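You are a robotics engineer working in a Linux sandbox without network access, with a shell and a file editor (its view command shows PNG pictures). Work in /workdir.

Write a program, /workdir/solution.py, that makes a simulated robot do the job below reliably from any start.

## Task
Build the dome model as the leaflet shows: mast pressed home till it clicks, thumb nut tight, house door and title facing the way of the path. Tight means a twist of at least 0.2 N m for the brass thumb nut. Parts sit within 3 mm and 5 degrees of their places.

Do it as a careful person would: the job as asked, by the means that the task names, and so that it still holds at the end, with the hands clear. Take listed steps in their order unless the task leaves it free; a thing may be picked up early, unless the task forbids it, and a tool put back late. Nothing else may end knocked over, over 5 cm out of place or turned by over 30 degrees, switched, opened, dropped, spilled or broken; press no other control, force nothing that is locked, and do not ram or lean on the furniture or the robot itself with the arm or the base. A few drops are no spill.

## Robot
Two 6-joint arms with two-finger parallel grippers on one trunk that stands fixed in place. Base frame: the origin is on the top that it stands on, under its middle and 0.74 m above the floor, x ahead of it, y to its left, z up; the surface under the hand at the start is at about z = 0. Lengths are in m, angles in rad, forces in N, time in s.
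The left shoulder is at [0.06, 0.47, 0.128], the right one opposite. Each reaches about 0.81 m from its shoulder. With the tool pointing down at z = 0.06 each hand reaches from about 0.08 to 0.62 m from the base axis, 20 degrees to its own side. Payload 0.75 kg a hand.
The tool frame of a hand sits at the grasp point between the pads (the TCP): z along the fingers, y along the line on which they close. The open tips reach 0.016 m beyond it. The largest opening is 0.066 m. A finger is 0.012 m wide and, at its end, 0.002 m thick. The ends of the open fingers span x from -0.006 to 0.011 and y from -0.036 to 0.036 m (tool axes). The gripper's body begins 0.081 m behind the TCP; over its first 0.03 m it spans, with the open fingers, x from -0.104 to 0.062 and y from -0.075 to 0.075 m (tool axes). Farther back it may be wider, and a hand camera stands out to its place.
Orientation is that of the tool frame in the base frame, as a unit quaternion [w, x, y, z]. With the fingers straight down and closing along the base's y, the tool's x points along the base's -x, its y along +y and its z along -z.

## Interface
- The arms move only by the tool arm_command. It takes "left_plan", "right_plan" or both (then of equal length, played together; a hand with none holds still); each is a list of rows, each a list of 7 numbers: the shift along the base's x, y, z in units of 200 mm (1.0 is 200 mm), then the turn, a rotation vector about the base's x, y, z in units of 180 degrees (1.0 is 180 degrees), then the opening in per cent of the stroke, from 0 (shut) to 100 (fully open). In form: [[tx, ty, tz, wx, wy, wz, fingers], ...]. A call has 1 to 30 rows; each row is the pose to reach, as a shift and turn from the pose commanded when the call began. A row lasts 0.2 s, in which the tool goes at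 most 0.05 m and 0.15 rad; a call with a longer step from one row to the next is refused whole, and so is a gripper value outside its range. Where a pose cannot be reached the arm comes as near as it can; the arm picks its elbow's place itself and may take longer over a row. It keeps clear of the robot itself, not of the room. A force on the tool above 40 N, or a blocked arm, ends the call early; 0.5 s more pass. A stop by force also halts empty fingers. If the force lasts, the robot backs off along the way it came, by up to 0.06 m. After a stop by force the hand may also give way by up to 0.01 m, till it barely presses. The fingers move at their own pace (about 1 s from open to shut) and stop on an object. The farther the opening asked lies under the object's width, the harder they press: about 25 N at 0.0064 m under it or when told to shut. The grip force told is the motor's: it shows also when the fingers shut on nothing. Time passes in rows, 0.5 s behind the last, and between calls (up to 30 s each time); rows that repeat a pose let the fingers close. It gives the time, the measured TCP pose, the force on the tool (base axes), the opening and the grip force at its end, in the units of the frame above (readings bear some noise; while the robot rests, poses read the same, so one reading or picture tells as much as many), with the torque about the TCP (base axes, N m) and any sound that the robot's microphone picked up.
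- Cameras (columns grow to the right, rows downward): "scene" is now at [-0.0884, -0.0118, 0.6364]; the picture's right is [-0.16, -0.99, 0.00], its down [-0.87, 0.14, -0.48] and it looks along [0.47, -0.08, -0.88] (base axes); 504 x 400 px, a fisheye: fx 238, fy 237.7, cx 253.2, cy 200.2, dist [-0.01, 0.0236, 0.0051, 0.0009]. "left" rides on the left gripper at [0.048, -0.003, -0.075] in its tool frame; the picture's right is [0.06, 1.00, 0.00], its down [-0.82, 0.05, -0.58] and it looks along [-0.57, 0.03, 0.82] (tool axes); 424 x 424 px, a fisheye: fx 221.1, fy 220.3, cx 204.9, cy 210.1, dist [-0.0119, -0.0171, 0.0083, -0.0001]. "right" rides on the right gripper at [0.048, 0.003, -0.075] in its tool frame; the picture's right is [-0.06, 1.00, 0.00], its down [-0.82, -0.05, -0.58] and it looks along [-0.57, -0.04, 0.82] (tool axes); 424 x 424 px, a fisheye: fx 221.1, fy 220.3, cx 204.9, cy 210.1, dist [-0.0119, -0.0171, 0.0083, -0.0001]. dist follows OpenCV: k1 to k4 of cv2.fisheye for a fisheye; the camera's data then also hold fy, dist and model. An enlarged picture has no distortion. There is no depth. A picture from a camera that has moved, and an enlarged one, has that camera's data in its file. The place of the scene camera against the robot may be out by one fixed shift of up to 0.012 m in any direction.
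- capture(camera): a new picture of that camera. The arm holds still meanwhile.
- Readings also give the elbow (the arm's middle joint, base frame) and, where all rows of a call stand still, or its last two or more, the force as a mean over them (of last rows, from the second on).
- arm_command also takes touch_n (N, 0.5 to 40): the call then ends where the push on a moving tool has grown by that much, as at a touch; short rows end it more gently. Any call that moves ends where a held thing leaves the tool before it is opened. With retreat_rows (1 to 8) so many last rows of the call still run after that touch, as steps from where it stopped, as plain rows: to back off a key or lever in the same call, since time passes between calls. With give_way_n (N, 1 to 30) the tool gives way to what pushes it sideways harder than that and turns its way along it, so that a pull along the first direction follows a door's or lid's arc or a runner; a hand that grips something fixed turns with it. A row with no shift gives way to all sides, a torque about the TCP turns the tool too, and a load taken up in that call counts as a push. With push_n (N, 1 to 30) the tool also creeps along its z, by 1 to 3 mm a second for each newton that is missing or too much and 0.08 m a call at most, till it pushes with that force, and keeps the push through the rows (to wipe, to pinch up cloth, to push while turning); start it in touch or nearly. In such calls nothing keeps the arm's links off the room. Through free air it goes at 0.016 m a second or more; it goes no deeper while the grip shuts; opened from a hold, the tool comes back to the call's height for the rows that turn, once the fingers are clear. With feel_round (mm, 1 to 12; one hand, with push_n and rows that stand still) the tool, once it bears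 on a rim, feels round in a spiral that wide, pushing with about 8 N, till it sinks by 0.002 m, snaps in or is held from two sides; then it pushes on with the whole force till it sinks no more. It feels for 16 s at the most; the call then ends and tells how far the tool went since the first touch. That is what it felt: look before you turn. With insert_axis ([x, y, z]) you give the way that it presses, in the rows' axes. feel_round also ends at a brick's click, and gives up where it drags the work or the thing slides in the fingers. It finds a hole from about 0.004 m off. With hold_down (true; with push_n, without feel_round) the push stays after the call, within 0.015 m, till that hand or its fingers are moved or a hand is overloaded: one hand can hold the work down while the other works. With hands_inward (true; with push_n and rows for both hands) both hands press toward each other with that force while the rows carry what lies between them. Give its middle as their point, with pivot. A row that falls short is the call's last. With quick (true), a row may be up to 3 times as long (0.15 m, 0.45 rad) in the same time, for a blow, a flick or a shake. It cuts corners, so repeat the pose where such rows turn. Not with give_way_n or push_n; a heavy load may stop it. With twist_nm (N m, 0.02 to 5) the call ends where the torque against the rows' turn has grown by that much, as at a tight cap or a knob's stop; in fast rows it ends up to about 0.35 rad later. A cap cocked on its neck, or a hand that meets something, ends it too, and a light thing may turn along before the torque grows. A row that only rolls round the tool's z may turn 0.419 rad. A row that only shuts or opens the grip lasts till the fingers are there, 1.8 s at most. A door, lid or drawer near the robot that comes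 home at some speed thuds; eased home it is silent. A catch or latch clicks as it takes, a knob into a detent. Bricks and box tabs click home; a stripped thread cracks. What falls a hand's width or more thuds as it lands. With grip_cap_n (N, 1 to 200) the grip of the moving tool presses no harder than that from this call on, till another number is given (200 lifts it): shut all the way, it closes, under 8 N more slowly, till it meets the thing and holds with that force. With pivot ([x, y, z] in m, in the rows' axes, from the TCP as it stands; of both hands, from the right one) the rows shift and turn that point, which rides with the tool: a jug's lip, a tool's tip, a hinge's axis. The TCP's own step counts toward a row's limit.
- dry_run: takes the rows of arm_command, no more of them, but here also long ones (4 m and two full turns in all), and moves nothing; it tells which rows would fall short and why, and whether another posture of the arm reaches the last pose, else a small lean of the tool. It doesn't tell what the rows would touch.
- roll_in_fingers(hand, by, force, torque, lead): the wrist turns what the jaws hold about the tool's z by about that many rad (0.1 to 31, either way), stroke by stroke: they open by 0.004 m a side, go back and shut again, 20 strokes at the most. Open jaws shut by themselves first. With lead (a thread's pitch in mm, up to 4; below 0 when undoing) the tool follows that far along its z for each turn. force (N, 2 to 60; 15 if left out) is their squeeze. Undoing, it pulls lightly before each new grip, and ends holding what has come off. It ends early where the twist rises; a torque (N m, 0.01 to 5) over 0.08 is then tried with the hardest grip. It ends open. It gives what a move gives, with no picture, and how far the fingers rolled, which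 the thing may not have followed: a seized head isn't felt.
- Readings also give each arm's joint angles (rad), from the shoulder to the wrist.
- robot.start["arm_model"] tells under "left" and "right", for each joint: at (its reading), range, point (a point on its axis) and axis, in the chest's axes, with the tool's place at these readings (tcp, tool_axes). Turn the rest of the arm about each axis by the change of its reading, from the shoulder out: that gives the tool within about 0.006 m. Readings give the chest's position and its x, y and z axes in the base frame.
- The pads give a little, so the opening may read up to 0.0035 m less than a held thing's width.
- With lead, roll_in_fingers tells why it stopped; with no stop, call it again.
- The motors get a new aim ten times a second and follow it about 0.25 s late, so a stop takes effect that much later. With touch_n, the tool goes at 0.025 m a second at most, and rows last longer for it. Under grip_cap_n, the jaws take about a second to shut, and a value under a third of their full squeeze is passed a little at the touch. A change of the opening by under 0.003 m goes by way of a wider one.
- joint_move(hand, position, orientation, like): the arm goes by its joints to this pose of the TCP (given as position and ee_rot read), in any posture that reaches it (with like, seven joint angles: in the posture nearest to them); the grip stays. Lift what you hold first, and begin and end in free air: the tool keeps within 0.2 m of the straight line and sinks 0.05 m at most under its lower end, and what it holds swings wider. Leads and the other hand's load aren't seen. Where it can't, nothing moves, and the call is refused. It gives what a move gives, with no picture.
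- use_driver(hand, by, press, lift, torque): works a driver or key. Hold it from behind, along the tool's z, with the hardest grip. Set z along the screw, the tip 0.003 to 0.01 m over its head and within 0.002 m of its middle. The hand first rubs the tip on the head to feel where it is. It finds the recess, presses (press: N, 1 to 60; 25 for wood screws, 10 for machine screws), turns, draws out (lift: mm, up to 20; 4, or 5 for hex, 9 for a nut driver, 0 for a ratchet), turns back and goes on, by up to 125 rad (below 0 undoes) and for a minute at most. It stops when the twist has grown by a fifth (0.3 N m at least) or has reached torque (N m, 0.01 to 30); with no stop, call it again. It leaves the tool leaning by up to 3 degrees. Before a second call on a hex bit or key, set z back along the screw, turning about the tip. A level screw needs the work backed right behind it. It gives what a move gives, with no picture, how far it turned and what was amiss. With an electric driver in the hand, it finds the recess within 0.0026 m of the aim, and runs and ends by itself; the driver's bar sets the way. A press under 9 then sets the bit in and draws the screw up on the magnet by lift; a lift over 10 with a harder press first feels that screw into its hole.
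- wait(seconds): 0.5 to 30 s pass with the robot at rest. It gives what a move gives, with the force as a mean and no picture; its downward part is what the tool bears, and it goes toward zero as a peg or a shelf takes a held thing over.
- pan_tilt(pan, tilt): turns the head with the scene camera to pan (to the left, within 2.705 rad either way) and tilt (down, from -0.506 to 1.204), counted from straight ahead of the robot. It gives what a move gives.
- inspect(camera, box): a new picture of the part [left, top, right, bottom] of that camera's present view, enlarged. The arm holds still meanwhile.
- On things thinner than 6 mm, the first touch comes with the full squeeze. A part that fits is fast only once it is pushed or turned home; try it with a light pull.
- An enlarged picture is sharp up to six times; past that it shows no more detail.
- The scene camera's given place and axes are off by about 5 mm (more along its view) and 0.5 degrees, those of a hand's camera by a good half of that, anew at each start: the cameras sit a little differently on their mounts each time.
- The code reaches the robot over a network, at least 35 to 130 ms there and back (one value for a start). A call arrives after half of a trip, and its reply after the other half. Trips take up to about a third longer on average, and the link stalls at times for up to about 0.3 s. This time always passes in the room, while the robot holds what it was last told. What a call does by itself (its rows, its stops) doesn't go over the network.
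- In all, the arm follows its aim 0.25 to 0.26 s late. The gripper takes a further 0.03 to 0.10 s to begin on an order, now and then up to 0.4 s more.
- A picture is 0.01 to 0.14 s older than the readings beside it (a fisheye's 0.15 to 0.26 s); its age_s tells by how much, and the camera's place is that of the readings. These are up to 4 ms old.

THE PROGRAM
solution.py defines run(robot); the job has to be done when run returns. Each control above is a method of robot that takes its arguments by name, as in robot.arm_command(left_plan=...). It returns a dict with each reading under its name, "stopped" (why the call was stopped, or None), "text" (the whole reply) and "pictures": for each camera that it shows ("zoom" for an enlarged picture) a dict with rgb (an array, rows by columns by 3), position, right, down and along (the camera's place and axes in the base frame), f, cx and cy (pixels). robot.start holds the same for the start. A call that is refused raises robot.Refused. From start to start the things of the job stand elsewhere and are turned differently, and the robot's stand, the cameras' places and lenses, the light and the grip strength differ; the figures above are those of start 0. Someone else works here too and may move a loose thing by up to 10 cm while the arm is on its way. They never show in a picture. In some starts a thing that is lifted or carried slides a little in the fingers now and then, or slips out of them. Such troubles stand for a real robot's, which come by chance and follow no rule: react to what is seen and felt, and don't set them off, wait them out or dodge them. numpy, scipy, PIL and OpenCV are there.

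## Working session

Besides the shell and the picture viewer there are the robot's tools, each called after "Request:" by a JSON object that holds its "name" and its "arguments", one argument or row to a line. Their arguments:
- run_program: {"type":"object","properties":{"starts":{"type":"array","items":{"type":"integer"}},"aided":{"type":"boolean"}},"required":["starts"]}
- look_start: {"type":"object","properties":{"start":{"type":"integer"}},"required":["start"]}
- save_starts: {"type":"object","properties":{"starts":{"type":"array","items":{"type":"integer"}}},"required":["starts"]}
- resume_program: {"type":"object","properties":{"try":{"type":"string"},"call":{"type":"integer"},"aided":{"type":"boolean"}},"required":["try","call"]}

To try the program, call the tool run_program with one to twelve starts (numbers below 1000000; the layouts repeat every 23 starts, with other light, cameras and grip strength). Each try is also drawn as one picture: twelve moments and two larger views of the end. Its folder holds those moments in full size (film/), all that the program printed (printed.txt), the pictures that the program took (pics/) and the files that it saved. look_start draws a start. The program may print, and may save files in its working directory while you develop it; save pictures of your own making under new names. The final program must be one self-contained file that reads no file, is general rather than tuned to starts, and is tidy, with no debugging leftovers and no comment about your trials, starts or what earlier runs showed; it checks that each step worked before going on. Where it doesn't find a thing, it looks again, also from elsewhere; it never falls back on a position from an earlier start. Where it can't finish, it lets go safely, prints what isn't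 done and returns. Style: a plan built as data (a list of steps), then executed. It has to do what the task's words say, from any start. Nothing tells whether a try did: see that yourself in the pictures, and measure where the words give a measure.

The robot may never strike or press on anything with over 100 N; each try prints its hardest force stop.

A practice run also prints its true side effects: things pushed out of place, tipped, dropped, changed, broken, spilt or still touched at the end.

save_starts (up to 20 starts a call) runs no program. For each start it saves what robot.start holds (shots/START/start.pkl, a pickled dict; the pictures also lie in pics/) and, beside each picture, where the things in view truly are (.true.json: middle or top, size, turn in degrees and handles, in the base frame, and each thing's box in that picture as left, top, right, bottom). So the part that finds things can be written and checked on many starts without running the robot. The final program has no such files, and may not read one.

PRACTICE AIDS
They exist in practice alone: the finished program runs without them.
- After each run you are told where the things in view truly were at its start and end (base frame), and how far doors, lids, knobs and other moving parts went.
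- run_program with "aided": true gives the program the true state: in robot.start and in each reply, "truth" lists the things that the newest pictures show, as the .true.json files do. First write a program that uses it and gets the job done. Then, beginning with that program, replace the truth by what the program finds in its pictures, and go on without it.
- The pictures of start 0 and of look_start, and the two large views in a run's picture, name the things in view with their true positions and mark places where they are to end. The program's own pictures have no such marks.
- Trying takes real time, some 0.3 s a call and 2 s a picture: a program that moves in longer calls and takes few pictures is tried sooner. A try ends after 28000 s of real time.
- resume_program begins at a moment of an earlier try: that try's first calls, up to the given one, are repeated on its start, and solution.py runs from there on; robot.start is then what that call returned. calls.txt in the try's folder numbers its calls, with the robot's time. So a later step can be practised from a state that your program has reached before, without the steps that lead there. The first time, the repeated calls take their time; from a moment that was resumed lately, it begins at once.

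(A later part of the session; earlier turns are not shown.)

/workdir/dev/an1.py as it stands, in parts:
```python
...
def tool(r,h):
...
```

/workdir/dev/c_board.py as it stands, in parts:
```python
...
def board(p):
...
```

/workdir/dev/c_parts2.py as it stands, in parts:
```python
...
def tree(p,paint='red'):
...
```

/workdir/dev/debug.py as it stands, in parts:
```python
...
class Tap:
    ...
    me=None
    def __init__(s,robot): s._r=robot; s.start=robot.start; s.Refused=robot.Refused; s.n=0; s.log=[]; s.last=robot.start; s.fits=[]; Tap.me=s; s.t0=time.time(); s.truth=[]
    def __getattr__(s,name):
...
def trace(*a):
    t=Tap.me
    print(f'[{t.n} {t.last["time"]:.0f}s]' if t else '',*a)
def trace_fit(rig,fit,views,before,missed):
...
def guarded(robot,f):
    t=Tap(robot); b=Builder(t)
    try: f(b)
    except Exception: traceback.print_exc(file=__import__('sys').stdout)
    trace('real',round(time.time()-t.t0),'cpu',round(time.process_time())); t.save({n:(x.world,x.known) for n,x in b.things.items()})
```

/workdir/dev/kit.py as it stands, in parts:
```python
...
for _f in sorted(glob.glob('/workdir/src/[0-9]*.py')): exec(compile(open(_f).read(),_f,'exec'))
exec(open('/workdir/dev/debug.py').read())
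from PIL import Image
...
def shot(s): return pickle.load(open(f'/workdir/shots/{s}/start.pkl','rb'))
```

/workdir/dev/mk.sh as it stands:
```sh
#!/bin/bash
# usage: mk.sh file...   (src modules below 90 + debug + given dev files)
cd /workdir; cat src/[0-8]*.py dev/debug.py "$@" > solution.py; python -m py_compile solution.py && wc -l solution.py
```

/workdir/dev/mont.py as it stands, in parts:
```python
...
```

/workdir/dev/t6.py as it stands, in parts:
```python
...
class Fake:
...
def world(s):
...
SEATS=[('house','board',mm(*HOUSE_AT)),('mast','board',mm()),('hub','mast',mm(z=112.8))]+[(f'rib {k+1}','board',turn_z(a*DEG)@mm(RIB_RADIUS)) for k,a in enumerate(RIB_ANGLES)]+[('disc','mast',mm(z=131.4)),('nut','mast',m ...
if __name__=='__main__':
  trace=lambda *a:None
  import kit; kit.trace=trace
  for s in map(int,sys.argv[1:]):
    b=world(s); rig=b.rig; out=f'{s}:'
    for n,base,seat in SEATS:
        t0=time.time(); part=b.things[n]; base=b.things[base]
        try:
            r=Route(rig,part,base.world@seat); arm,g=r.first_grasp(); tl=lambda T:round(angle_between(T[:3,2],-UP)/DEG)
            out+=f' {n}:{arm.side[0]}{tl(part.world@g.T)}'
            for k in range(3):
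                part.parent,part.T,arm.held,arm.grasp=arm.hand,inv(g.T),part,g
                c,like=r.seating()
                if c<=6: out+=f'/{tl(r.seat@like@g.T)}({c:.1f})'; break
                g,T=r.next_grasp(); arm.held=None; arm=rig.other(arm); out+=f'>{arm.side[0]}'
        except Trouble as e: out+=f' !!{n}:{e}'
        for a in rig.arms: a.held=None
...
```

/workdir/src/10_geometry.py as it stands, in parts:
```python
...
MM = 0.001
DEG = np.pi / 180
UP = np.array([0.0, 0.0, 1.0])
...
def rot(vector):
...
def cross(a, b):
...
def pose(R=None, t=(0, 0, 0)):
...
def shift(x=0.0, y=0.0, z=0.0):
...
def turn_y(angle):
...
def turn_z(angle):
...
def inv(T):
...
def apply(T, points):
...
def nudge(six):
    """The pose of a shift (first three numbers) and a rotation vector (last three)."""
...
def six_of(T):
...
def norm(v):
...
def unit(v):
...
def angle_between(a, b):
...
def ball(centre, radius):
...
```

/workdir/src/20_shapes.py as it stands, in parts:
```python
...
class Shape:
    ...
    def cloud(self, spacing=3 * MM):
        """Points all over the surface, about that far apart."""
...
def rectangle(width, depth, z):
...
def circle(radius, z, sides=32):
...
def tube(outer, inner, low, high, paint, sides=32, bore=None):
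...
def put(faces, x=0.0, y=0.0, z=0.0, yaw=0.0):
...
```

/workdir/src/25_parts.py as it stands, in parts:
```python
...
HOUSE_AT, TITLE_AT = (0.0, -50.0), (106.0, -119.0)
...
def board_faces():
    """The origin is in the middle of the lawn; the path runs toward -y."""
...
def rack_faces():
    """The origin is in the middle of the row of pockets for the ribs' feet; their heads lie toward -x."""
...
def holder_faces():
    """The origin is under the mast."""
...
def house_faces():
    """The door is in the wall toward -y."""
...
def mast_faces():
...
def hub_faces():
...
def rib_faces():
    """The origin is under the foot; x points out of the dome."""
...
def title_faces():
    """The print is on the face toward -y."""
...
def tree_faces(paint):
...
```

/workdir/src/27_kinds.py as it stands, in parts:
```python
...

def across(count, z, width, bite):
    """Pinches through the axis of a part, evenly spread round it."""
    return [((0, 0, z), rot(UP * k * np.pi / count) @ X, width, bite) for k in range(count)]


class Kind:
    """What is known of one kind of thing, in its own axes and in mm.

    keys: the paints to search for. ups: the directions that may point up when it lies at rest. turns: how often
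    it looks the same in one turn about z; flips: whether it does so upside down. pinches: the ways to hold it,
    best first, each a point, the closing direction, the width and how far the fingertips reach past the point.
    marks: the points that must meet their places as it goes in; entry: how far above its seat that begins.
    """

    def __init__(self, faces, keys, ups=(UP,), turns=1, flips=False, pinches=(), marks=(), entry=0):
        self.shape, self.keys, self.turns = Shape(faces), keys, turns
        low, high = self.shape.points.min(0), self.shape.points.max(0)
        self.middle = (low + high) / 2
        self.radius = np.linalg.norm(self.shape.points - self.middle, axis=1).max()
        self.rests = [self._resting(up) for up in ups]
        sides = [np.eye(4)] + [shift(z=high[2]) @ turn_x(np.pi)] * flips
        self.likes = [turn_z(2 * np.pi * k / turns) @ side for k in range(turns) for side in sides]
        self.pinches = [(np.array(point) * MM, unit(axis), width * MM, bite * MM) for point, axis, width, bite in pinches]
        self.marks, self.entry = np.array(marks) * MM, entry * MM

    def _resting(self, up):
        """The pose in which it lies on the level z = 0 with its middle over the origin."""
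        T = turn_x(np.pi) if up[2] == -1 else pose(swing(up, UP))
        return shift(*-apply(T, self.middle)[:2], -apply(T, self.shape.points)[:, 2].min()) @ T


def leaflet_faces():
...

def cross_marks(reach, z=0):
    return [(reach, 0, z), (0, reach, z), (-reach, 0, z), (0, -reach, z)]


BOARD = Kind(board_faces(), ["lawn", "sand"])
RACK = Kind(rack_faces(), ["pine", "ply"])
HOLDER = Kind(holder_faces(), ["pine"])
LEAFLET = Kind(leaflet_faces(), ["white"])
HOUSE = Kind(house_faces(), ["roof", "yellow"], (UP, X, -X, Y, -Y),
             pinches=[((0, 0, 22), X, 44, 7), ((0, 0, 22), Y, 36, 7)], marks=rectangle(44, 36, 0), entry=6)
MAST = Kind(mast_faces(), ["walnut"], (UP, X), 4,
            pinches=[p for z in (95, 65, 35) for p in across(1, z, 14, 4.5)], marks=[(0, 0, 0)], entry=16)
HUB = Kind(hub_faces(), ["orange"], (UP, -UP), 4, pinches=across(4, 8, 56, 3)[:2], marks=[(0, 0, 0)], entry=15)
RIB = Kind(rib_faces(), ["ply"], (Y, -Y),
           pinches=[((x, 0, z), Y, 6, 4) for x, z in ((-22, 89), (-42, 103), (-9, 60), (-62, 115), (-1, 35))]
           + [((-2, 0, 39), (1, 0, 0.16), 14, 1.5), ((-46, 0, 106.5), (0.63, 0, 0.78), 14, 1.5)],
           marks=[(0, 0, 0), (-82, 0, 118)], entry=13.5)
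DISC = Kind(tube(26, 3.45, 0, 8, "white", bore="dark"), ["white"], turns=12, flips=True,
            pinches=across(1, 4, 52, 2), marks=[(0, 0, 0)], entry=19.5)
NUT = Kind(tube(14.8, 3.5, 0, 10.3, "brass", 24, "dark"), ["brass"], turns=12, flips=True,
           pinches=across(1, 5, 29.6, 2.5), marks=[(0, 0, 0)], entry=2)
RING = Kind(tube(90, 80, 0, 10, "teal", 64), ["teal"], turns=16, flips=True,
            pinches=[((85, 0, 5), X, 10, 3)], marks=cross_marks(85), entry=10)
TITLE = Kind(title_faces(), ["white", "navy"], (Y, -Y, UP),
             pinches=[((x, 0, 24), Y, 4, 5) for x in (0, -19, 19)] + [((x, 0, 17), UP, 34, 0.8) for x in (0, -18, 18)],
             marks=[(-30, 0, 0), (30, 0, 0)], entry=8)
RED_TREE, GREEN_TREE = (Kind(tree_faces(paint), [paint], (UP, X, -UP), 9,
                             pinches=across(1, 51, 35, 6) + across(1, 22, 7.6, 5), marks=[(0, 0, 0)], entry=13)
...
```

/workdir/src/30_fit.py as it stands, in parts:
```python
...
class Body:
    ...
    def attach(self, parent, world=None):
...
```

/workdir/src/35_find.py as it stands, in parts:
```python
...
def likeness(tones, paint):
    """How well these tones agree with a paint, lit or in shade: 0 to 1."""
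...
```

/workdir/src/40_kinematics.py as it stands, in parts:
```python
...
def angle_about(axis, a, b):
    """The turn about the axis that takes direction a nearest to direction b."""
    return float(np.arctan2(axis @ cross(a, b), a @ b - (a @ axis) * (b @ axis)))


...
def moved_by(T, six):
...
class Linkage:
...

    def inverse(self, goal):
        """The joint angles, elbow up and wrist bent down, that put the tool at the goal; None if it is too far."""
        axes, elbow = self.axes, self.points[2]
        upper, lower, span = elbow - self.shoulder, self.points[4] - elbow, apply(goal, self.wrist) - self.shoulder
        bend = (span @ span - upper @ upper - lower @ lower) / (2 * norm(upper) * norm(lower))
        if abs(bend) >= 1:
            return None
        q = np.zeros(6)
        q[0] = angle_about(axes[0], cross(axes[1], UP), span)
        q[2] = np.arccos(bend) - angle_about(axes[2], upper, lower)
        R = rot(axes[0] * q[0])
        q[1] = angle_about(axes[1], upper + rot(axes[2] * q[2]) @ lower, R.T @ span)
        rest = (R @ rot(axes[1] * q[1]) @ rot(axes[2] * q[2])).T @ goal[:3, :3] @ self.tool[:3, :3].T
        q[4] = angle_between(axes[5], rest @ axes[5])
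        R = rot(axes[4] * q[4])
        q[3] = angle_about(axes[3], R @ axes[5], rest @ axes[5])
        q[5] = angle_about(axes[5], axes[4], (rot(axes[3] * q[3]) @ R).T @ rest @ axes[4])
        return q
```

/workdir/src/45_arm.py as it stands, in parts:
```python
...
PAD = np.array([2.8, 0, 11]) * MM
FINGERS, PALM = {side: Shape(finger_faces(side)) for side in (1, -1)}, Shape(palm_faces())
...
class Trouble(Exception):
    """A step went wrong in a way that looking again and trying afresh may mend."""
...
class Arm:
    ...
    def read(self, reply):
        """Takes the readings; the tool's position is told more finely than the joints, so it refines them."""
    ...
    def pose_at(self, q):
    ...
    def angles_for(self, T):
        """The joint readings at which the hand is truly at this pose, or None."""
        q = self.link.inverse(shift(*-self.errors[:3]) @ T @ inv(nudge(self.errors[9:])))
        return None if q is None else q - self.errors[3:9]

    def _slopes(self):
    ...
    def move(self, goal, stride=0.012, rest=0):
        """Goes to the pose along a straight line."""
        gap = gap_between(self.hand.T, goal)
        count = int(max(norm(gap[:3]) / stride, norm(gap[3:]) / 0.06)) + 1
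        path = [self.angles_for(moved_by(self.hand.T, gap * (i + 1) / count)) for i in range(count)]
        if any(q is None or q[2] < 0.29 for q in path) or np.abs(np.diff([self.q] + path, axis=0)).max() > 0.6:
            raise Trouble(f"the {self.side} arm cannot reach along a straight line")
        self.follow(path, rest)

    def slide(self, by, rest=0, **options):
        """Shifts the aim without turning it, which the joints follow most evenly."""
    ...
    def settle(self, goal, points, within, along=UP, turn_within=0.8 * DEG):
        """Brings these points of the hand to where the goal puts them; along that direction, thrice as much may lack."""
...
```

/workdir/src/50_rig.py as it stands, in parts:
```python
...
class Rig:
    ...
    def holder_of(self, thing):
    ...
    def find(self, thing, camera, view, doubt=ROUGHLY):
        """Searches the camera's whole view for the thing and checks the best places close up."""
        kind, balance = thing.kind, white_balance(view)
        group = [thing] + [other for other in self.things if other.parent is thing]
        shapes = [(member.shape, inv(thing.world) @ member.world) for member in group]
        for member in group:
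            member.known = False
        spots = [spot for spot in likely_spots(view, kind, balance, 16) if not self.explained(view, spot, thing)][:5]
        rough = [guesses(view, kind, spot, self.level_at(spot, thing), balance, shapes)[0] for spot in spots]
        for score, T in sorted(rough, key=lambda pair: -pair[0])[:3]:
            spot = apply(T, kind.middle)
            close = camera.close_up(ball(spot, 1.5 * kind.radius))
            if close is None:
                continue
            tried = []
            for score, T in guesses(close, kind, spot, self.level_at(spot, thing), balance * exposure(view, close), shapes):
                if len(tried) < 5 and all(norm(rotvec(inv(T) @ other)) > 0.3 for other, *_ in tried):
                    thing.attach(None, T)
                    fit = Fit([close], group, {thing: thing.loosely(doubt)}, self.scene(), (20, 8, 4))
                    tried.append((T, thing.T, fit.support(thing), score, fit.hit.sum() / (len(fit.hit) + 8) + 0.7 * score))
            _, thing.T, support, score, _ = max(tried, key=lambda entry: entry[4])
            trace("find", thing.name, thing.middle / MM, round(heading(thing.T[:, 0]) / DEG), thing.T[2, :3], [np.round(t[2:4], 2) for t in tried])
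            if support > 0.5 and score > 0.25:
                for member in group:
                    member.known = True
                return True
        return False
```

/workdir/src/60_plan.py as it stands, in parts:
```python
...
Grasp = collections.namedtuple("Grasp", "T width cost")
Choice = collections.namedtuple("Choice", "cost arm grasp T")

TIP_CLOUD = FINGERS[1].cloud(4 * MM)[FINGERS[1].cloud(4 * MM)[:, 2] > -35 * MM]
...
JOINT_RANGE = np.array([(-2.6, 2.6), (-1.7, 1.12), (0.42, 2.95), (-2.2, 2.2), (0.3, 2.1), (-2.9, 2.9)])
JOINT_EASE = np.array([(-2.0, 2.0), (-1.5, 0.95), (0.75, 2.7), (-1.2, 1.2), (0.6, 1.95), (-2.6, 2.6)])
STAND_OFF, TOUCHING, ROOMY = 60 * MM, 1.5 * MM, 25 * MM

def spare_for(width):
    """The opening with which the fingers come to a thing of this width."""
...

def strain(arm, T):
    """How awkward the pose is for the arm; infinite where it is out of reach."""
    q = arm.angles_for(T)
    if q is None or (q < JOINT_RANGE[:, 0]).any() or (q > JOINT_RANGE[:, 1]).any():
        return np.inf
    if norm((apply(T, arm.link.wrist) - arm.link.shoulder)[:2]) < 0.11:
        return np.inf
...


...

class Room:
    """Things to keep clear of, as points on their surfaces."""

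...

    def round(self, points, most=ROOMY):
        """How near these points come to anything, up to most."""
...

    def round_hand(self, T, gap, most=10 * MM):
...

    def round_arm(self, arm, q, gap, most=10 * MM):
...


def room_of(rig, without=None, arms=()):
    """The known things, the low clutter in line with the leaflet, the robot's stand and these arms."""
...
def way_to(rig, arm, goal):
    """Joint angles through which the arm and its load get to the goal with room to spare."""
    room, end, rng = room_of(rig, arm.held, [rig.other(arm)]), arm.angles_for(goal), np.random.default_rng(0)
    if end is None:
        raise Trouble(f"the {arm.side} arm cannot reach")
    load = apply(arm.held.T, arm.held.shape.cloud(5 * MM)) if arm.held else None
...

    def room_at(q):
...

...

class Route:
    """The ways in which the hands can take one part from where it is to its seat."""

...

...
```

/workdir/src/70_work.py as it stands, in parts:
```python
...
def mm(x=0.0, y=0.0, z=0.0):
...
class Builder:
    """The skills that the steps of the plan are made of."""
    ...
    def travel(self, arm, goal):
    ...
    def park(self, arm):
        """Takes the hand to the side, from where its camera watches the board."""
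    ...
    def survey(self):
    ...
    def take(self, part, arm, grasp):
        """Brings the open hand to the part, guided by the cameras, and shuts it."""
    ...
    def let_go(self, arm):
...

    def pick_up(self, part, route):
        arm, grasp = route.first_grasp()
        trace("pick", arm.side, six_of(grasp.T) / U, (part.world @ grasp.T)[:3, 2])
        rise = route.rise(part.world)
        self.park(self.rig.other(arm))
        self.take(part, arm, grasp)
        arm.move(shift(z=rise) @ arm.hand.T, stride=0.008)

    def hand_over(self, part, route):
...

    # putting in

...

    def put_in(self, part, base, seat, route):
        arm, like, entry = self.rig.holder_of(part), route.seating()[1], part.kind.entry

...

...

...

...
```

```bash
cd /workdir; cp src/60_plan.py dev/old_handover.py.txt; python - <<'E'
s=open('src/40_kinematics.py').read()
s=s.replace('''    return float(np.arctan2(axis @ cross(a, b), a @ b - (a @ axis) * (b @ axis)))
''','''    return np.arctan2(np.cross(a, b) @ axis, (a * b).sum(-1) - (a @ axis) * (b @ axis))


def turns_about(axis, angles):
    K, angles = np.cross(np.eye(3), axis), np.asarray(angles)[..., None, None]
    return np.eye(3) + np.sin(angles) * K + (1 - np.cos(angles)) * (K @ K)
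''')
i=s.index('    def inverse(self, goal)')
s=s[:i]+'''    def inverse(self, goals):
        """The joint angles, elbow up and wrist bent down, for one pose or an array of them; NaN where too far."""
        axes, upper, lower = self.axes, self.points[2] - self.shoulder, self.points[4] - self.points[2]
        span = goals[..., :3, :3] @ self.wrist + goals[..., :3, 3] - self.shoulder
        bend = ((span ** 2).sum(-1) - upper @ upper - lower @ lower) / (2 * norm(upper) * norm(lower))
        waist = angle_about(axes[0], cross(axes[1], UP), span)
        elbow = np.arccos(np.where(np.abs(bend) < 1, bend, np.nan)) - angle_about(axes[2], upper, lower)
        R = turns_about(axes[0], -waist)
        shoulder = angle_about(axes[1], upper + turns_about(axes[2], elbow) @ lower, (R @ span[..., None])[..., 0])
        rest = turns_about(axes[2], -elbow) @ turns_about(axes[1], -shoulder) @ R @ goals[..., :3, :3] @ self.tool[:3, :3].T
        pitch = np.arccos(np.clip(rest @ axes[5] @ axes[5], -1, 1))
        roll = angle_about(axes[3], turns_about(axes[4], pitch) @ axes[5], rest @ axes[5])
        spin = angle_about(axes[5], axes[4], turns_about(axes[4], -pitch) @ turns_about(axes[3], -roll) @ rest @ axes[4])
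        return np.stack([waist, shoulder, elbow, roll, pitch, spin], -1)
'''
open('src/40_kinematics.py','w').write(s)

s=open('src/45_arm.py').read()
s=s.replace('''        """The joint readings at which the hand is truly at this pose, or None."""
        q = self.link.inverse(shift(*-self.errors[:3]) @ T @ inv(nudge(self.errors[9:])))
        return None if q is None else q - self.errors[3:9]
''','''        """The joint readings at which the hand is truly at this pose, or at each of these."""
        return self.link.inverse(shift(*-self.errors[:3]) @ T @ inv(nudge(self.errors[9:]))) - self.errors[3:9]
''')
s=s.replace('''        path = [self.angles_for(moved_by(self.hand.T, gap * (i + 1) / count)) for i in range(count)]
        if any(q is None or q[2] < 0.29 for q in path) or np.abs(np.diff([self.q] + path, axis=0)).max() > 0.6:
''','''        path = self.angles_for(np.array([moved_by(self.hand.T, gap * (i + 1) / count) for i in range(count)]))
        if not (path[:, 2].min() > 0.29 and np.abs(np.diff([self.q, *path], axis=0)).max() < 0.6):
''')
open('src/45_arm.py','w').write(s)

s=open('src/27_kinds.py').read()
s=s.replace('''def across(count, z, width, bite):
    """Pinches through the axis of a part, evenly spread round it."""
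    return [((0, 0, z), rot(UP * k * np.pi / count) @ X, width, bite) for k in range(count)]


''','')
a=s.index('    keys: the paints'); b=s.index('        self.shape, self.keys')
s=s[:a]+'''    keys: the paints to search for. ups: the directions that may point up when it lies at rest; it may be set down
    with the first of them up. turns: how often it looks the same in one turn about z; flips: whether it does so
    upside down. pinches: the ways to hold it, best first, each a point, the closing direction and the width.
    marks: the points that must meet their places as it goes in; entry: how far above its seat that begins.
    """

    def __init__(self, faces, keys, ups=(UP,), turns=1, flips=False, pinches=(), marks=((0, 0, 0),), entry=0):
'''+s[b:]
s=s.replace('''[(np.array(point) * MM, unit(axis), width * MM, bite * MM) for point, axis, width, bite in pinches]''','''[(np.array(point) * MM, unit(axis), width * MM) for point, axis, width in pinches]''')
s=s[:s.index('def cross_marks')]
s+='''BOARD = Kind(board_faces(), ["lawn", "sand"])
RACK = Kind(rack_faces(), ["pine", "ply"])
HOLDER = Kind(holder_faces(), ["pine"])
LEAFLET = Kind(leaflet_faces(), ["white"])
HOUSE = Kind(house_faces(), ["roof", "yellow"], (UP, X, -X, Y, -Y),
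             pinches=[((0, 0, 21), X, 44), ((0, 0, 21), Y, 36)], marks=rectangle(44, 36, 0), entry=6)
MAST = Kind(mast_faces(), ["walnut"], (X, UP), 4, pinches=[((0, 0, z), X, 14) for z in (95, 65, 35)], entry=16)
HUB = Kind(hub_faces(), ["orange"], (UP, -UP), 4, pinches=[((0, 0, 10), X, 56), ((0, 0, 10), X + Y, 56)], entry=15)
RIB = Kind(rib_faces(), ["ply"], (Y, -Y),
           pinches=[((x, 0, z), Y, 6) for x, z in ((-21, 90), (-41, 104), (-8, 60), (-62, 116), (0, 35))]
           + [((-2, 0, 39), (1, 0, 0.16), 14), ((-46, 0, 106.5), (0.63, 0, 0.78), 14)],
           marks=[(0, 0, 0), (-82, 0, 118)], entry=13.5)
DISC = Kind(tube(26, 3.45, 0, 8, "white", bore="dark"), ["white"], turns=12, flips=True,
            pinches=[((0, 0, 4), X, 52)], entry=19.5)
NUT = Kind(tube(14.8, 3.5, 0, 10.3, "brass", 24, "dark"), ["brass"], turns=12, flips=True,
           pinches=[((0, 0, 5), X, 29.6)], entry=2)
RING = Kind(tube(90, 80, 0, 10, "teal", 64), ["teal"], turns=16, flips=True,
            pinches=[((85, 0, 5), X, 10)], marks=circle(85, 0, 4), entry=10)
TITLE = Kind(title_faces(), ["white", "navy"], (UP, Y, -Y),
             pinches=[((0, 0, 24), Y, 4), ((0, 0, 20), X, 60)], marks=[(-30, 0, 0), (30, 0, 0)], entry=8)
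RED_TREE, GREEN_TREE = (Kind(tree_faces(paint), [paint], (X, UP, -UP), 9, pinches=[((0, 0, 51), Y, 35)], entry=13)
                        for paint in ("red", "green"))
'''
open('src/27_kinds.py','w').write(s)

s=open('src/60_plan.py').read()
s=s.replace('''Choice = collections.namedtuple("Choice", "cost arm grasp T")
''','''Place = collections.namedtuple("Place", "base T")
''')
s=s.replace('STAND_OFF, TOUCHING, ROOMY = 60 * MM, 1.5 * MM, 25 * MM','''PALM_CORNERS = PALM.points[PALM.points[:, 2] > -0.15]
STAND_OFF, TOUCHING, ROOMY = 60 * MM, 1.5 * MM, 25 * MM''')
a=s.index('def strain('); b=s.index('class Room:')
s=s[:a]+'''def strain(arm, poses):
    """How awkward each of these poses is for the arm; infinite where it is out of reach."""
    q = arm.angles_for(poses)
    wrist = poses[..., :3, :3] @ arm.link.wrist + poses[..., :3, 3] - arm.link.shoulder
    fine = ((q > JOINT_RANGE[:, 0]) & (q < JOINT_RANGE[:, 1])).all(-1) & (np.linalg.norm(wrist[..., :2], axis=-1) > 0.11)
    beyond = (q - np.clip(q, *JOINT_EASE.T)) / np.abs(JOINT_RANGE - JOINT_EASE).min(1)
    return np.where(fine, (beyond ** 2).sum(-1) + 0.02 * q[..., 5] ** 2, np.inf)


@functools.cache
def grasps_of(kind):
    """The tool's poses on a part, but for those that its likenesses add."""
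    grasps, room, tips = [], Room([kind.shape.cloud(2 * MM)], floor=False), np.array([(-2, 0, 16), (8, 0, 16)]) * MM
    for rank, (point, axis, width) in enumerate(kind.pinches):
        straight = unit(cross(axis, cross(axis, UP)))
        for angle in (0, *(side * a for a in (10, 20, 30, 45, 60, 75, 90, 110, 135) for side in (1, -1))):
            z = rot(axis * angle * DEG) @ straight
            for y in (axis, -axis):
                T = pose(np.c_[cross(y, z), y, z], point) @ shift(*-PAD)
                for rest in kind.rests:
                    down = -(rest @ T)[2, 2]
                    if down > 0.45 and abs((rest @ T)[2, 1]) < 0.2:
                        T = T @ shift(z=min(0, apply(rest @ T, tips)[:, 2].min() - 1.3 * MM) / down)
                if all(room.round_hand(T @ shift(z=-back), spare_for(width)) > 2 * MM for back in (0, 0.015, 0.03)):
                    grasps.append(Grasp(T, width, 0.25 * rank + 0.4 * (kind is RIB and T[0, 0] < 0)))
    return grasps


'''+s[b:]
s=s.replace("    if end is None:\n","    if np.isnan(end).any():\n")
s=s[:s.index('class Route:')]
s+='''def world_of(place):
    return place.T if place.base is None else place.base.world @ place.T


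class Route:
    """The cheapest way of taking a part to its seat; where no one grasp will do, it is set down in between.

    sockets are other places in which the part may stand for a while; shunned lists poses at which an arm has failed.
    """

    def __init__(self, rig, part, seat, sockets=(), shunned=()):
        self.rig, self.part, self.shunned, self.room = rig, part, shunned, room_of(rig, part)
        self.likes, self.known = np.array(part.kind.likes), {}
        self.places, self.sockets = [Place(part.parent, part.T), seat], list(sockets)

    def rise(self, place):
        """How far the part has to go up from this place to be free of everything."""
        points, heights = apply(world_of(place), self.part.shape.cloud(5 * MM)), np.arange(0.03, 0.16, 0.01)
        return next((z for z in heights if self.room.round(points + z * UP) > 0.7 * ROOMY), heights[-1])

    def table_places(self):
        """Free places on the table between the arms."""
        kind, spots = self.part.kind, []
        grid = np.mgrid[0.06:0.52:0.02, -0.3:0.31:0.02, 0.015:0.016].reshape(3, -1).T
        free = self.room.tree.query(grid)[0] - kind.radius
        far = np.max([np.linalg.norm(grid - arm.link.shoulder, axis=1) for arm in self.rig.arms], axis=0)
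        for i in np.argsort(far - 3 * np.minimum(free, 0.04)):
            if free[i] > 0.012 and len(spots) < 10 and all(norm(grid[i] - spot) > 0.07 for spot in spots):
                spots.append(grid[i])
        yaws = np.arange(0, 360 / (kind.turns if kind.rests[0][2, 2] > 0.99 else 1), 30) * DEG
        return [Place(None, shift(*spot[:2]) @ turn_z(yaw) @ kind.rests[0]) for spot in spots for yaw in yaws]

    def reach_costs(self, place, holds):
        """For each hold and likeness, the cost of the hand's pose at this place, as far as the arm alone goes."""
        rise, costs = self.rise(place) if place.base else 0.04, []
        for arm, group in itertools.groupby(holds, key=lambda hold: hold[0]):
            hands = world_of(place) @ self.likes @ np.array([grasp.T for _, grasp in group])[:, None]
            fine = (hands[..., 2, 2] < 0) & ((hands[..., 2, :3] @ PALM_CORNERS.T).min(-1) + hands[..., 2, 3] > 0.012)
            for T in (T for other, T in self.shunned if other is arm):
                fine &= np.abs((hands - T)[..., :3, :] * (1, 1, 1, 20)).max((-1, -2)) > 0.3
            cost, hands = np.full(fine.shape, np.inf), hands[fine]
            cost[fine] = strain(arm, np.array([hands, hands @ shift(z=-STAND_OFF), shift(z=rise) @ hands])).max(0)
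            cost[fine] += (np.arccos(np.minimum(-hands[:, 2, 2], 1)) / (55 * DEG)) ** 2
            costs.append(cost)
        return np.concatenate(costs), rise

    def room_cost(self, arm, hand, width, rise):
        """The cost of what is near as the open hand comes to this pose and goes straight up from it."""
        least = self.room.round_arm(arm, arm.angles_for(hand), spare_for(width))
        for T in [hand @ shift(z=-STAND_OFF * k / 3) for k in (1, 2, 3)] + [shift(z=z) @ hand for z in (0.015, rise / 2, rise)]:
            if least < TOUCHING:
                return np.inf
            least = min(least, self.room.round_hand(T, spare_for(width)))
        return 1.5 * (1 - least / (10 * MM)) ** 2

    def search(self, places, holds, held):
        """The cost of the best route, and its steps as indices of place, hold and likeness."""
        costs, rises = zip(*(self.reach_costs(place, holds) for place in places))
        costs, checked = np.array(costs), set()
        if held:
            costs[0], costs[0, -1, 0] = np.inf, 0
            checked.add((0, len(holds) - 1, 0))
        tolls = np.array([0, 0] + [2 + (place.base is None and len(self.sockets) > 0) for place in places[2:]])
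        own, best = np.array([grasp.cost for _, grasp in holds]), costs.min(2)
        while True:
            total, steps = cheapest(best, own, tolls)
            steps = [(p, h, int(costs[p, h].argmin())) for p, h in steps]
            if checked.issuperset(steps):
                return total, steps
            for p, h, k in set(steps) - checked:
                arm, grasp = holds[h]
                costs[p, h, k] += self.room_cost(arm, world_of(places[p]) @ self.likes[k] @ grasp.T, grasp.width, rises[p])
                best[p, h] = costs[p, h].min()
            checked.update(steps)

    def next_leg(self):
        """The arm and its grasp, the place that it should bring the part to, and the part's likeness there."""
        holder = self.rig.holder_of(self.part)
        holds = [(arm, grasp) for arm in self.rig.arms for grasp in grasps_of(self.part.kind)]
        if holder:
            holds.append((holder, holder.grasp._replace(T=inv(self.part.T), cost=0)))
        places = self.places
        total, steps = self.search(places, holds, holder)
        if total > 4:
            places = self.places + self.sockets + self.table_places()
            total, steps = self.search(places, holds, holder)
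        if total == np.inf:
            raise Trouble(f"no grasp takes the {self.part.name} to its place")
        (_, h, first), (p, _, second) = steps[:2]
        arm, grasp = holds[h]
        trace("plan", self.part.name, round(total, 2), [(p, holds[h][0].side[0], h, round(angle_between((world_of(places[p]) @ self.likes[k] @ holds[h][1].T)[:3, 2], -UP) / DEG)) for p, h, k in steps])
        return arm, grasp._replace(T=self.likes[first] @ grasp.T), places[p], self.likes[second] @ inv(self.likes[first])


def cheapest(costs, own, tolls):
    """The cheapest chain of holds from place 0 to place 1: its cost and its pairs of place and hold.

    costs has a row for each place and a column for each hold; own is each hold's cost and tolls each place's.
    """
    reach, trail, totals = np.where(np.arange(len(costs)) == 0, 0, np.inf), [], []
    for _ in range(3):
        taking = reach[:, None] + costs
        leaving = taking.min(0) + own + costs
        reach = leaving.min(1) + tolls
        trail.append((taking.argmin(0), leaving.argmin(1)))
        totals.append(reach[1])
    steps, place = [], 1
    for taken_at, left_by in trail[int(np.argmin(totals))::-1] if min(totals) < np.inf else ():
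        hold = int(left_by[place])
        steps[:0] = [(int(taken_at[hold]), hold), (place, hold)]
        place = steps[0][0]
    return min(totals), steps
'''
s=s.replace("self.likes, self.known = np.array(part.kind.likes), {}","self.likes = np.array(part.kind.likes)")
open('src/60_plan.py','w').write(s)

s=open('dev/t6.py').read()
s=s[:s.index("if __name__")]
s+='''if __name__=='__main__':
  import kit; last=[]
  kit.trace=lambda *a:last.append(a)
  for s in map(int,sys.argv[1:]):
    b=world(s); rig=b.rig; out=f'{s}:'
    socks=sorted([x[2] for x in SEATS[3:11]],key=lambda T:-norm((b.board.world@T)[:3,3]-rig.arms[0].link.shoulder))
    for n,base,seat in SEATS:
        t0=time.time(); part=b.things[n]; base=b.things[base]; so=[]
        if part.kind is RIB: seat=socks.pop(0); so=[Place(b.board,T) for T in socks]
        try:
            Route(rig,part,Place(base,seat),so).next_leg(); a=last[-1]
            if a[2]>2 or len(a[3])>2: out+=f' {n}:{a[2]:.1f}'+''.join(f'{x[1]}{x[3]}'+('@%d '%x[0])*(x[0]>1 and i%2) for i,x in enumerate(a[3]))
        except Trouble as e: out+=f' !!{n}'
        part.parent,part.T=base,seat; out+=f'[{time.time()-t0:.0f}]'*(time.time()-t0>5)
    print(out,flush=True)
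'''
open('dev/t6.py','w').write(s)
E
cd dev; time (python t6.py $(seq 0 11) > /tmp/a.txt 2>&1 & python t6.py $(seq 12 22) > /tmp/b.txt 2>&1; wait); cat /tmp/a.txt /tmp/b.txt
```

```text
0: title:2.3l10l10@14 l10l10 green tree 1:5.8l45l45@34 r30r60
1: rib 2:2.6l0l0@7 r0r0 rib 4:2.5r45r45 rib 5:2.5l10l10@4 r0r0 green tree 1:4.9l45l45@26 r45r45 green tree 2:4.9l45l45@26 r45r45
2: rib 3:2.1l20l20 rib 4:2.4l0l0@4 r10r10 title:2.7l30l30
3: title:2.6l20l20@11 r20r20 green tree 2:6.2l45l48@120 r30r60
4: title:3.5l10l10@7 r10r10
5: title:2.2l0l0@5 r10r10
6: title:2.3l10l10@5 r10r10 green tree 2:4.9l45l45@45 r45r45
7: title:2.6l20l20@47 r20r20 green tree 2:6.4l45l45@34 r15r75
8: title:3.0l0l0@104 l10l10 !!green tree 1
9: title:2.2l10l10@47 l10l10 green tree 1:5.3l0l20@7 r30r60
10: title:2.3l10l10@62 l10l10 green tree 1:5.1l45l45@94 r30r60
11: rib 3:3.5r30r30 rib 4:2.5l10l10@4 r10r10 rib 5:2.6r60r60 green tree 1:4.9l45l45@43 r45r45
12: rib 3:2.2l0l0@5 r0r0 rib 4:2.4l0l0@4 r10r10 rib 5:2.2l0l0@3 r0r0 title:2.6l10l10@11 r20r20 green tree 2:5.0l60l30@78 r45r45
13: rib 2:2.3l0l0@6 r0r0 rib 3:2.2l0l0@5 r0r0 rib 4:2.4l0l0@4 r10r10 rib 5:2.8r60r60 title:2.5l10l10@24 r20r20 green tree 2:5.6l60l30@58 r30r60
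14:
15: title:2.5l10l10@60 r20r20
16: title:2.3l10l10@5 r10r10 !!green tree 1 green tree 2:4.8l25l15@102 r45r45
17: title:2.6l20l20@22 r10r10
18: title:2.5l10l10@25 r20r20 green tree 2:5.2l45l45@58 r30r60
19: title:2.3l10l10@11 l10l10 green tree 1:4.9l45l45@55 r45r45
20: rib 2:2.4l10l10@6 r10r10 rib 3:3.1r30r30 rib 4:2.7l10l10@4 r10r10 rib 5:2.3r45r45 title:2.3l0l0@5 r10r10
21: title:2.8l20l20@11 r20r20
22: title:3.2l10l10@49 r30r30 green tree 2:3.7l20l0@41 r45r45
real	0m59.381s
user	1m47.408s
sys	0m0.417s
```

```bash
cd /workdir; python - <<'E'
s=open('src/70_work.py').read()
a=s.index('    def pick_up('); b=s.index('    # putting in')
s=s[:a]+'''    def pick_up(self, part, route):
        arm, grasp, *_ = route.next_leg()
        rise = route.rise(route.places[0])
        self.park(self.rig.other(arm))
        self.take(part, arm, grasp)
        arm.move(shift(z=rise) @ arm.hand.T, stride=0.008)

'''+s[b:]
s=s[:s.index('    def put_in(')]
s+='''    def put(self, part, route):
        """Carries the held part to the next place of its route and lowers it there; returns that place."""
        arm, _, place, like = route.next_leg()
        entry, needed = (part.kind.entry, [part, place.base]) if place.base else (0, [part])

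        def goal(up):
            return shift(*axis * up) @ world_of(place) @ like @ inv(part.T)

        def look():
            focus = np.vstack([ball(point, 0.03) for point in (*apply(world_of(place), part.kind.marks), part.middle)])
            if self.rig.look(arm, needed, focus):
                raise Trouble(f"the {part.name} or its place is not where it was")

        axis = place.base.world[:3, 2] if place.base else UP
        self.travel(arm, goal(route.rise(place)))
        look()
        for attempt in range(3):
            arm.move(goal(entry + 9 * MM), rest=2)
            look()
            marks = apply(inv(goal(0)) @ world_of(place), part.kind.marks)
            arm.settle(goal(entry + 4 * MM), marks, 0.7 * MM if place.base else 3 * MM, axis)
            height = self.lower(arm, goal(0), marks, axis, entry)
            trace("lowered", part.name, round(height / MM, 1))
            if height < 2 * MM or part.kind in (MAST, NUT) and height < 6 * MM:
                return place
            arm.slide(axis * (entry - height + 22 * MM))
        raise Trouble(f"the {part.name} does not go in")

    def check(self, part, place, arm):
        missed = self.rig.look(arm, [part], ball(part.middle, part.kind.radius + 0.015), [place.base] * bool(place.base))
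        off = min((six_of(inv(place.T @ like) @ part.T) for like in part.kind.likes), key=lambda six: norm(six[3:]))
        trace("check", part.name, missed, off / U)

    def place(self, part, seat, sockets=(), finish=None):
        while True:
            route = Route(self.rig, part, seat, sockets)
            self.pick_up(part, route)
            arm, place = self.rig.holder_of(part), self.put(part, route)
            if finish and place is seat:
                finish(arm, part)
            arm.slide(3 * MM * UP)
            part.attach(place.base)
            self.let_go(arm)
            self.check(part, place, arm)
            if place is seat:
                return
'''
open('src/70_work.py','w').write(s)
E
cat > dev/e6.py <<'E'

def run(robot):
    def press(arm, part):
        for k in range(12):
            r=arm.slide(-4*MM*UP); trace('press',(arm.hand.T@part.T)[:3,3]/MM,r[arm.side+'_wrist_force'])
            if 'click' in r['text']: break
        arm.slide(4*MM*k*UP)
    def f(b):
        b.survey(); t=b.things
        b.place(t['house'],Place(b.board,mm(*HOUSE_AT)))
        b.place(t['mast'],Place(b.board,mm()),finish=press)
        b.place(t['hub'],Place(t['mast'],mm(z=112.8)))
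    guarded(robot,f)
E
dev/mk.sh dev/e6.py; cd dev; python - <<'E'
from t6 import *
import kit
for s in range(23):
    b=Builder(Fake(shot(s))); out=f'{s} '
    for arm in b.rig.arms:
        side = np.sign(arm.link.shoulder[1]); goal = shift(0.33, side * 0.4, 0.28) @ turn_z(-side * 95 * DEG) @ turn_y(145 * DEG)
        p=way_to(b.rig,arm,goal); out+=f'{arm.hand.at/MM} n={len(p)} minz={min(arm.pose_at(q)[2,3] for q in p):.2f} '
    if s<6: print(out)
print(goal[:3,:3],arm.angles_for(goal),(goal@arm.camera.eye.T)[:3,2:].T*100)
E
```

```text
1543 solution.py
0 [ 369.65  252.62  216.12] n=17 minz=0.22 [285.89 -30.79 263.4 ] n=17 minz=0.27 
1 [ 374.69  184.2   215.81] n=17 minz=0.22 [ 330.12 -120.89  215.2 ] n=17 minz=0.22 
2 [ 365.42  202.21  215.4 ] n=17 minz=0.22 [341.04 -83.57 214.2 ] n=17 minz=0.22 
3 [ 321.2   267.89  275.32] n=16 minz=0.27 [286.32  -7.37 214.19] n=17 minz=0.22 
4 [ 303.28  289.49  341.17] n=16 minz=0.28 [ 394.93 -469.72  202.51] n=16 minz=0.21 
5 [ 315.1   276.22  318.59] n=16 minz=0.28 [350.37 -36.61 214.28] n=17 minz=0.22 
[[ 0.07 -1.   -0.05]
 [-0.82 -0.09  0.57]
 [-0.57  0.   -0.82]] [-0.16 -0.25  1.79  0.6   1.74 -1.75] [[ -4.95  93.86 -34.14]
 [ 33.33 -48.18  31.47]]
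```

Request:
{"name": "run_program", "arguments": {
  "starts": [0],
  "aided": true
}}

```text
start 0: the program ran to its end; ended at 26 s after 28 calls; force stops 0; side effects: none; picture: runs/015_start0/film.png
truly, at the start (base frame, m): site board middle [0.285, -0.021, 0.018], turned -173.0 degrees; plywood rib middle [0.159, 0.22, 0.074], turned -92.0 degrees; plywood rib middle [0.193, 0.219, 0.074], turned -92.0 degrees; plywood rib middle [0.227, 0.218, 0.074], turned -92.0 degrees; plywood rib middle [0.261, 0.217, 0.074], turned -92.0 degrees; plywood rib middle [0.295, 0.216, 0.074], turned -92.0 degrees; plywood rib middle [0.329, 0.214, 0.074], turned -92.0 degrees; plywood rib middle [0.363, 0.213, 0.074], turned -92.0 degrees; plywood rib middle [0.397, 0.212, 0.074], turned -92.0 degrees; green model tree middle [0.232, 0.434, 0.038], turned 17.0 degrees; green model tree middle [0.061, 0.242, 0.038], turned 51.0 degrees; red model tree middle [0.486, 0.427, 0.038], turned 133.0 degrees; title plate middle [0.2, 0.335, 0.026], turned -90.0 degrees; model house middle [0.263, -0.48, 0.023], turned -171.0 degrees; crown hub middle [0.112, -0.226, 0.009], turned 94.0 degrees; clamp disc middle [0.215, -0.22, 0.004], turned -76.0 degrees
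truly, at the end (base frame, m): site board middle [0.285, -0.021, 0.018], turned -173.0 degrees; plywood rib middle [0.159, 0.22, 0.074], turned -92.0 degrees; plywood rib middle [0.193, 0.219, 0.074], turned -92.0 degrees; plywood rib middle [0.227, 0.218, 0.074], turned -92.0 degrees; plywood rib middle [0.261, 0.217, 0.074], turned -92.0 degrees; plywood rib middle [0.295, 0.216, 0.074], turned -92.0 degrees; plywood rib middle [0.329, 0.214, 0.074], turned -92.0 degrees; plywood rib middle [0.363, 0.213, 0.074], turned -92.0 degrees; plywood rib middle [0.397, 0.212, 0.074], turned -92.0 degrees; green model tree middle [0.232, 0.434, 0.038], turned 17.0 degrees; green model tree middle [0.061, 0.242, 0.038], turned 51.0 degrees; red model tree middle [0.486, 0.427, 0.038], turned 133.0 degrees; title plate middle [0.2, 0.335, 0.026], turned -90.0 degrees; model house middle [0.263, -0.48, 0.023], turned -171.0 degrees; crown hub middle [0.112, -0.226, 0.009], turned 94.0 degrees; clamp disc middle [0.215, -0.22, 0.004], turned -76.0 degrees
  0.5]), array([ 0.2,  0.3]), array([ 0.1,  0.3]), array([ 0.2,  0.3])]
[14 9s] find holder [ 614.3  285.5    8.2] 0 [ 0. -0.  1.] [array([ 0.3,  0.4]), array([ 0.3,  0.4]), array([ 0.3,  0.3]), array([ 0.2,  0.3]), array([ 0.1,  0.3])]
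[15 9s] find holder [ 597.9 -377.3    9.4] 180 [ 0.  0.  1.] [array([ 0.4,  0.4]), array([ 0.5,  0.3]), array([ 0.2,  0.3]), array([ 0.2,  0.2]), array([ 0.3,  0.2])]
[16 9s] find ring [ 361.6 -296.1    2.5] 0 [-0.  0.  1.] [array([ 0.9,  0.5])]
[17 9s] find house [ 251.7 -477.8   21.2] -171 [-0.  0.  1.] [array([ 0.9,  0.6]), array([ 0.9,  0.6]), array([ 0.9,  0.5]), array([ 0.9,  0.5]), array([ 0.2,  0.5])]
[18 9s] find hub [ 101.7 -223.9    8.1] 4 [-0. -0.  1.] [array([ 0.8,  0.5]), array([ 0.9,  0.5]), array([ 0.6,  0.5]), array([ 0.7,  0.5]), array([ 0.7,  0.5])]
[19 9s] find disc [ 204.4 -217.9    3.4] 12 [ 0. -0.  1.] [array([ 0.9,  0.8])]
[20 9s] find nut [ 246.9 -473.3    6.4] 24 [-0.  0.  1.] [array([ 0.3,  0.4]), array([ 0.1,  0.4])]
[21 9s] find nut [ 370.9   25.5   23.8] 0 [ 0.  0.  1.] [array([ 0.3,  0.1]), array([ 0.4,  0.1])]
[22 9s] find nut [ 333.8 -108.    24.1] 24 [-0.  0.  1.] [array([ 0.4,  0.1]), array([ 0.4,  0.1])]
[23 9s] find red tree [ 502.7  446.9   18. ] -148 [ 1.  0.  0.] [array([ 0.4,  0.7]), array([ 0.4,  0.7]), array([ 0.5,  0.7]), array([ 0.4,  0.7]), array([ 0.4,  0.7])]
[24 9s] find red tree [ 249.2 -475.3   16. ] 85 [ 1.  0.  0.] [array([ 0.3,  0.2]), array([ 0.1,  0.2]), array([ 0.1,  0.2]), array([ 0.1,  0.2]), array([ 0.2,  0.2])]
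[25 9s] find red tree [ 448.5  624.5   38. ] 21 [-0. -0. -1.] [array([ 0.3,  0.1]), array([ 0.2,  0.1]), array([ 0.1,  0.1]), array([ 0.2,  0.1]), array([ 0.2,  0.1])]
[26 9s] find green tree 1 [  52.   243.4   37.5] 1 [-0.  0.  1.] [array([ 0.8,  0.6]), array([ 0.9,  0.6]), array([ 0.4,  0.5]), array([ 0.5,  0.5]), array([ 0.4,  0.5])]
[27 9s] find green tree 2 [ 236.1  452.2   17.8] 52 [ 1. -0. -0.] [array([ 0.5,  0.6]), array([ 0.4,  0.6]), array([ 0.4,  0.6]), array([ 0.4,  0.6]), array([ 0.6,  0.6])]
[28 9s]   fit [28] MISSED board:0.00 rack:0.00 | left hand[ 0. 0. 0. 0. 0. 0.]
Traceback (most recent call last):
  File "solution.py", line 1528, in guarded
    try: f(b)
         ~^^^
  File "solution.py", line 1539, in f
    b.survey(); t=b.things
    ~~~~~~~~^^
  File "solution.py", line 1401, in survey
    raise Trouble(f"the {arm.side} camera does not find the board")
<run_path>.Trouble: the left camera does not find the board
[28 9s] real 52 cpu 16
```

```bash
cd /workdir; python - <<'E'
s=open('dev/debug.py').read()
s=s.replace("""    print(f'[{t.n} {t.last["time"]:.0f}s]' if t else '',*a)""","""    print(f'[{t.n} {t.last["time"]:.0f}s]' if t else '',*a,file=t.out if t else None,flush=True)""")
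s=s.replace("s.truth=[]","s.out=open('trace.txt','w')")
s=s.replace("traceback.print_exc(file=__import__('sys').stdout)","traceback.print_exc(file=t.out); print(traceback.format_exc().strip().split('\\n')[-1])")
open('dev/debug.py','w').write(s)
s=open('src/50_rig.py').read()
s=s.replace("[np.round(t[2:4], 2) for t in tried]","*[f'{t[2]:.2f}/{t[3]:.2f}' for t in tried]")
open('src/50_rig.py','w').write(s)
E
head -14 runs/015_start0/printed.txt | cut -c1-250; wc -l src/*; python dev/mont.py v/a.png 4 450 runs/015_start0/pics/{003,004,009,010,023,027,028,020}_*.png
```

```text
[4 9s] find board [275.9 -19.   39.3] -173 [ 0. -0.  1.] [array([ 0.9,  0.6]), array([ 0.8,  0.6]), array([ 0.4,  0.6]), array([ 0.4,  0.6]), array([ 0.3,  0.5])]
[8 9s]   fit [5, 6, 7, 8]  board:0.92 | board[ 0.2 0.4 -0.4 -0.2 0.  0.1]
[9 9s] find leaflet [ 844.6  497.   128. ] 25 [-0. -0.  1.] [array([ 0.1,  0.4]), array([ 0.1,  0.4]), array([ 0.1,  0.4]), array([ 0.1,  0.3]), array([ 0.1,  0.3])]
[10 9s] find leaflet [576.7 -49.8 128.5] 0 [ 0.  0.  1.] [array([ 0.5,  0.4]), array([ 0.5,  0.4]), array([ 0.4,  0.4]), array([ 0.9,  0.4]), array([ 0.4,  0.3])]
[11 9s] find rack [ 612.5  323.4   64.1] 20 [ 0.  0.  1.] [array([ 0.2,  0.4]), array([ 0.2,  0.3]), array([ 0.1,  0.3]), array([ 0.2,  0.3]), array([ 0.1,  0.3])]
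[12 9s] find rack [ 269.5  214.9   64.1] -92 [-0.  0.  1.] [array([ 0.9,  0.4]), array([ 0.3,  0.3]), array([ 0.3,  0.3]), array([ 0.3,  0.3]), array([ 0.3,  0.2])]
[13 9s] find holder [ 479.2 -581.8    9.5] 92 [ 0.  0.  1.] [array([ 0.5,  0.5]), array([ 0.5,  0.5]), array([ 0.2,  0.3]), array([ 0.1,  0.3]), array([ 0.2,  0.3])]
[14 9s] find holder [ 614.3  285.5    8.2] 0 [ 0. -0.  1.] [array([ 0.3,  0.4]), array([ 0.3,  0.4]), array([ 0.3,  0.3]), array([ 0.2,  0.3]), array([ 0.1,  0.3])]
[15 9s] find holder [ 597.9 -377.3    9.4] 180 [ 0.  0.  1.] [array([ 0.4,  0.4]), array([ 0.5,  0.3]), array([ 0.2,  0.3]), array([ 0.2,  0.2]), array([ 0.3,  0.2])]
[16 9s] find ring [ 361.6 -296.1    2.5] 0 [-0.  0.  1.] [array([ 0.9,  0.5])]
[17 9s] find house [ 251.7 -477.8   21.2] -171 [-0.  0.  1.] [array([ 0.9,  0.6]), array([ 0.9,  0.6]), array([ 0.9,  0.5]), array([ 0.9,  0.5]), array([ 0.2,  0.5])]
[18 9s] find hub [ 101.7 -223.9    8.1] 4 [-0. -0.  1.] [array([ 0.8,  0.5]), array([ 0.9,  0.5]), array([ 0.6,  0.5]), array([ 0.7,  0.5]), array([ 0.7,  0.5])]
[19 9s] find disc [ 204.4 -217.9    3.4] 12 [ 0. -0.  1.] [array([ 0.9,  0.8])]
[20 9s] find nut [ 246.9 -473.3    6.4] 24 [-0.  0.  1.] [array([ 0.3,  0.4]), array([ 0.1,  0.4])]
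  116 src/10_geometry.py
   90 src/20_shapes.py
  118 src/25_parts.py
   57 src/27_kinds.py
  255 src/30_fit.py
   86 src/35_find.py
   79 src/40_kinematics.py
  158 src/45_arm.py
  150 src/50_rig.py
  239 src/60_plan.py
  150 src/70_work.py
 1498 totalTraceback (most recent call last):
  File "/workdir/dev/mont.py", line 16, in <module>
    mont(sys.argv[4:],out,cols,size)
    ~~~~^^^^^^^^^^^^^^^^^^^^^^^^^^^^
  File "/workdir/dev/mont.py", line 4, in mont
    ims=[Image.open(f).convert('RGB') if isinstance(f,str) else Image.fromarray(f) for f in files]
         ~~~~~~~~~~^^^
    fp = builtins.open(filename, "rb")
FileNotFoundError: [Errno 2] No such file or directory: 'runs/015_start0/pics/003_*.png'
```

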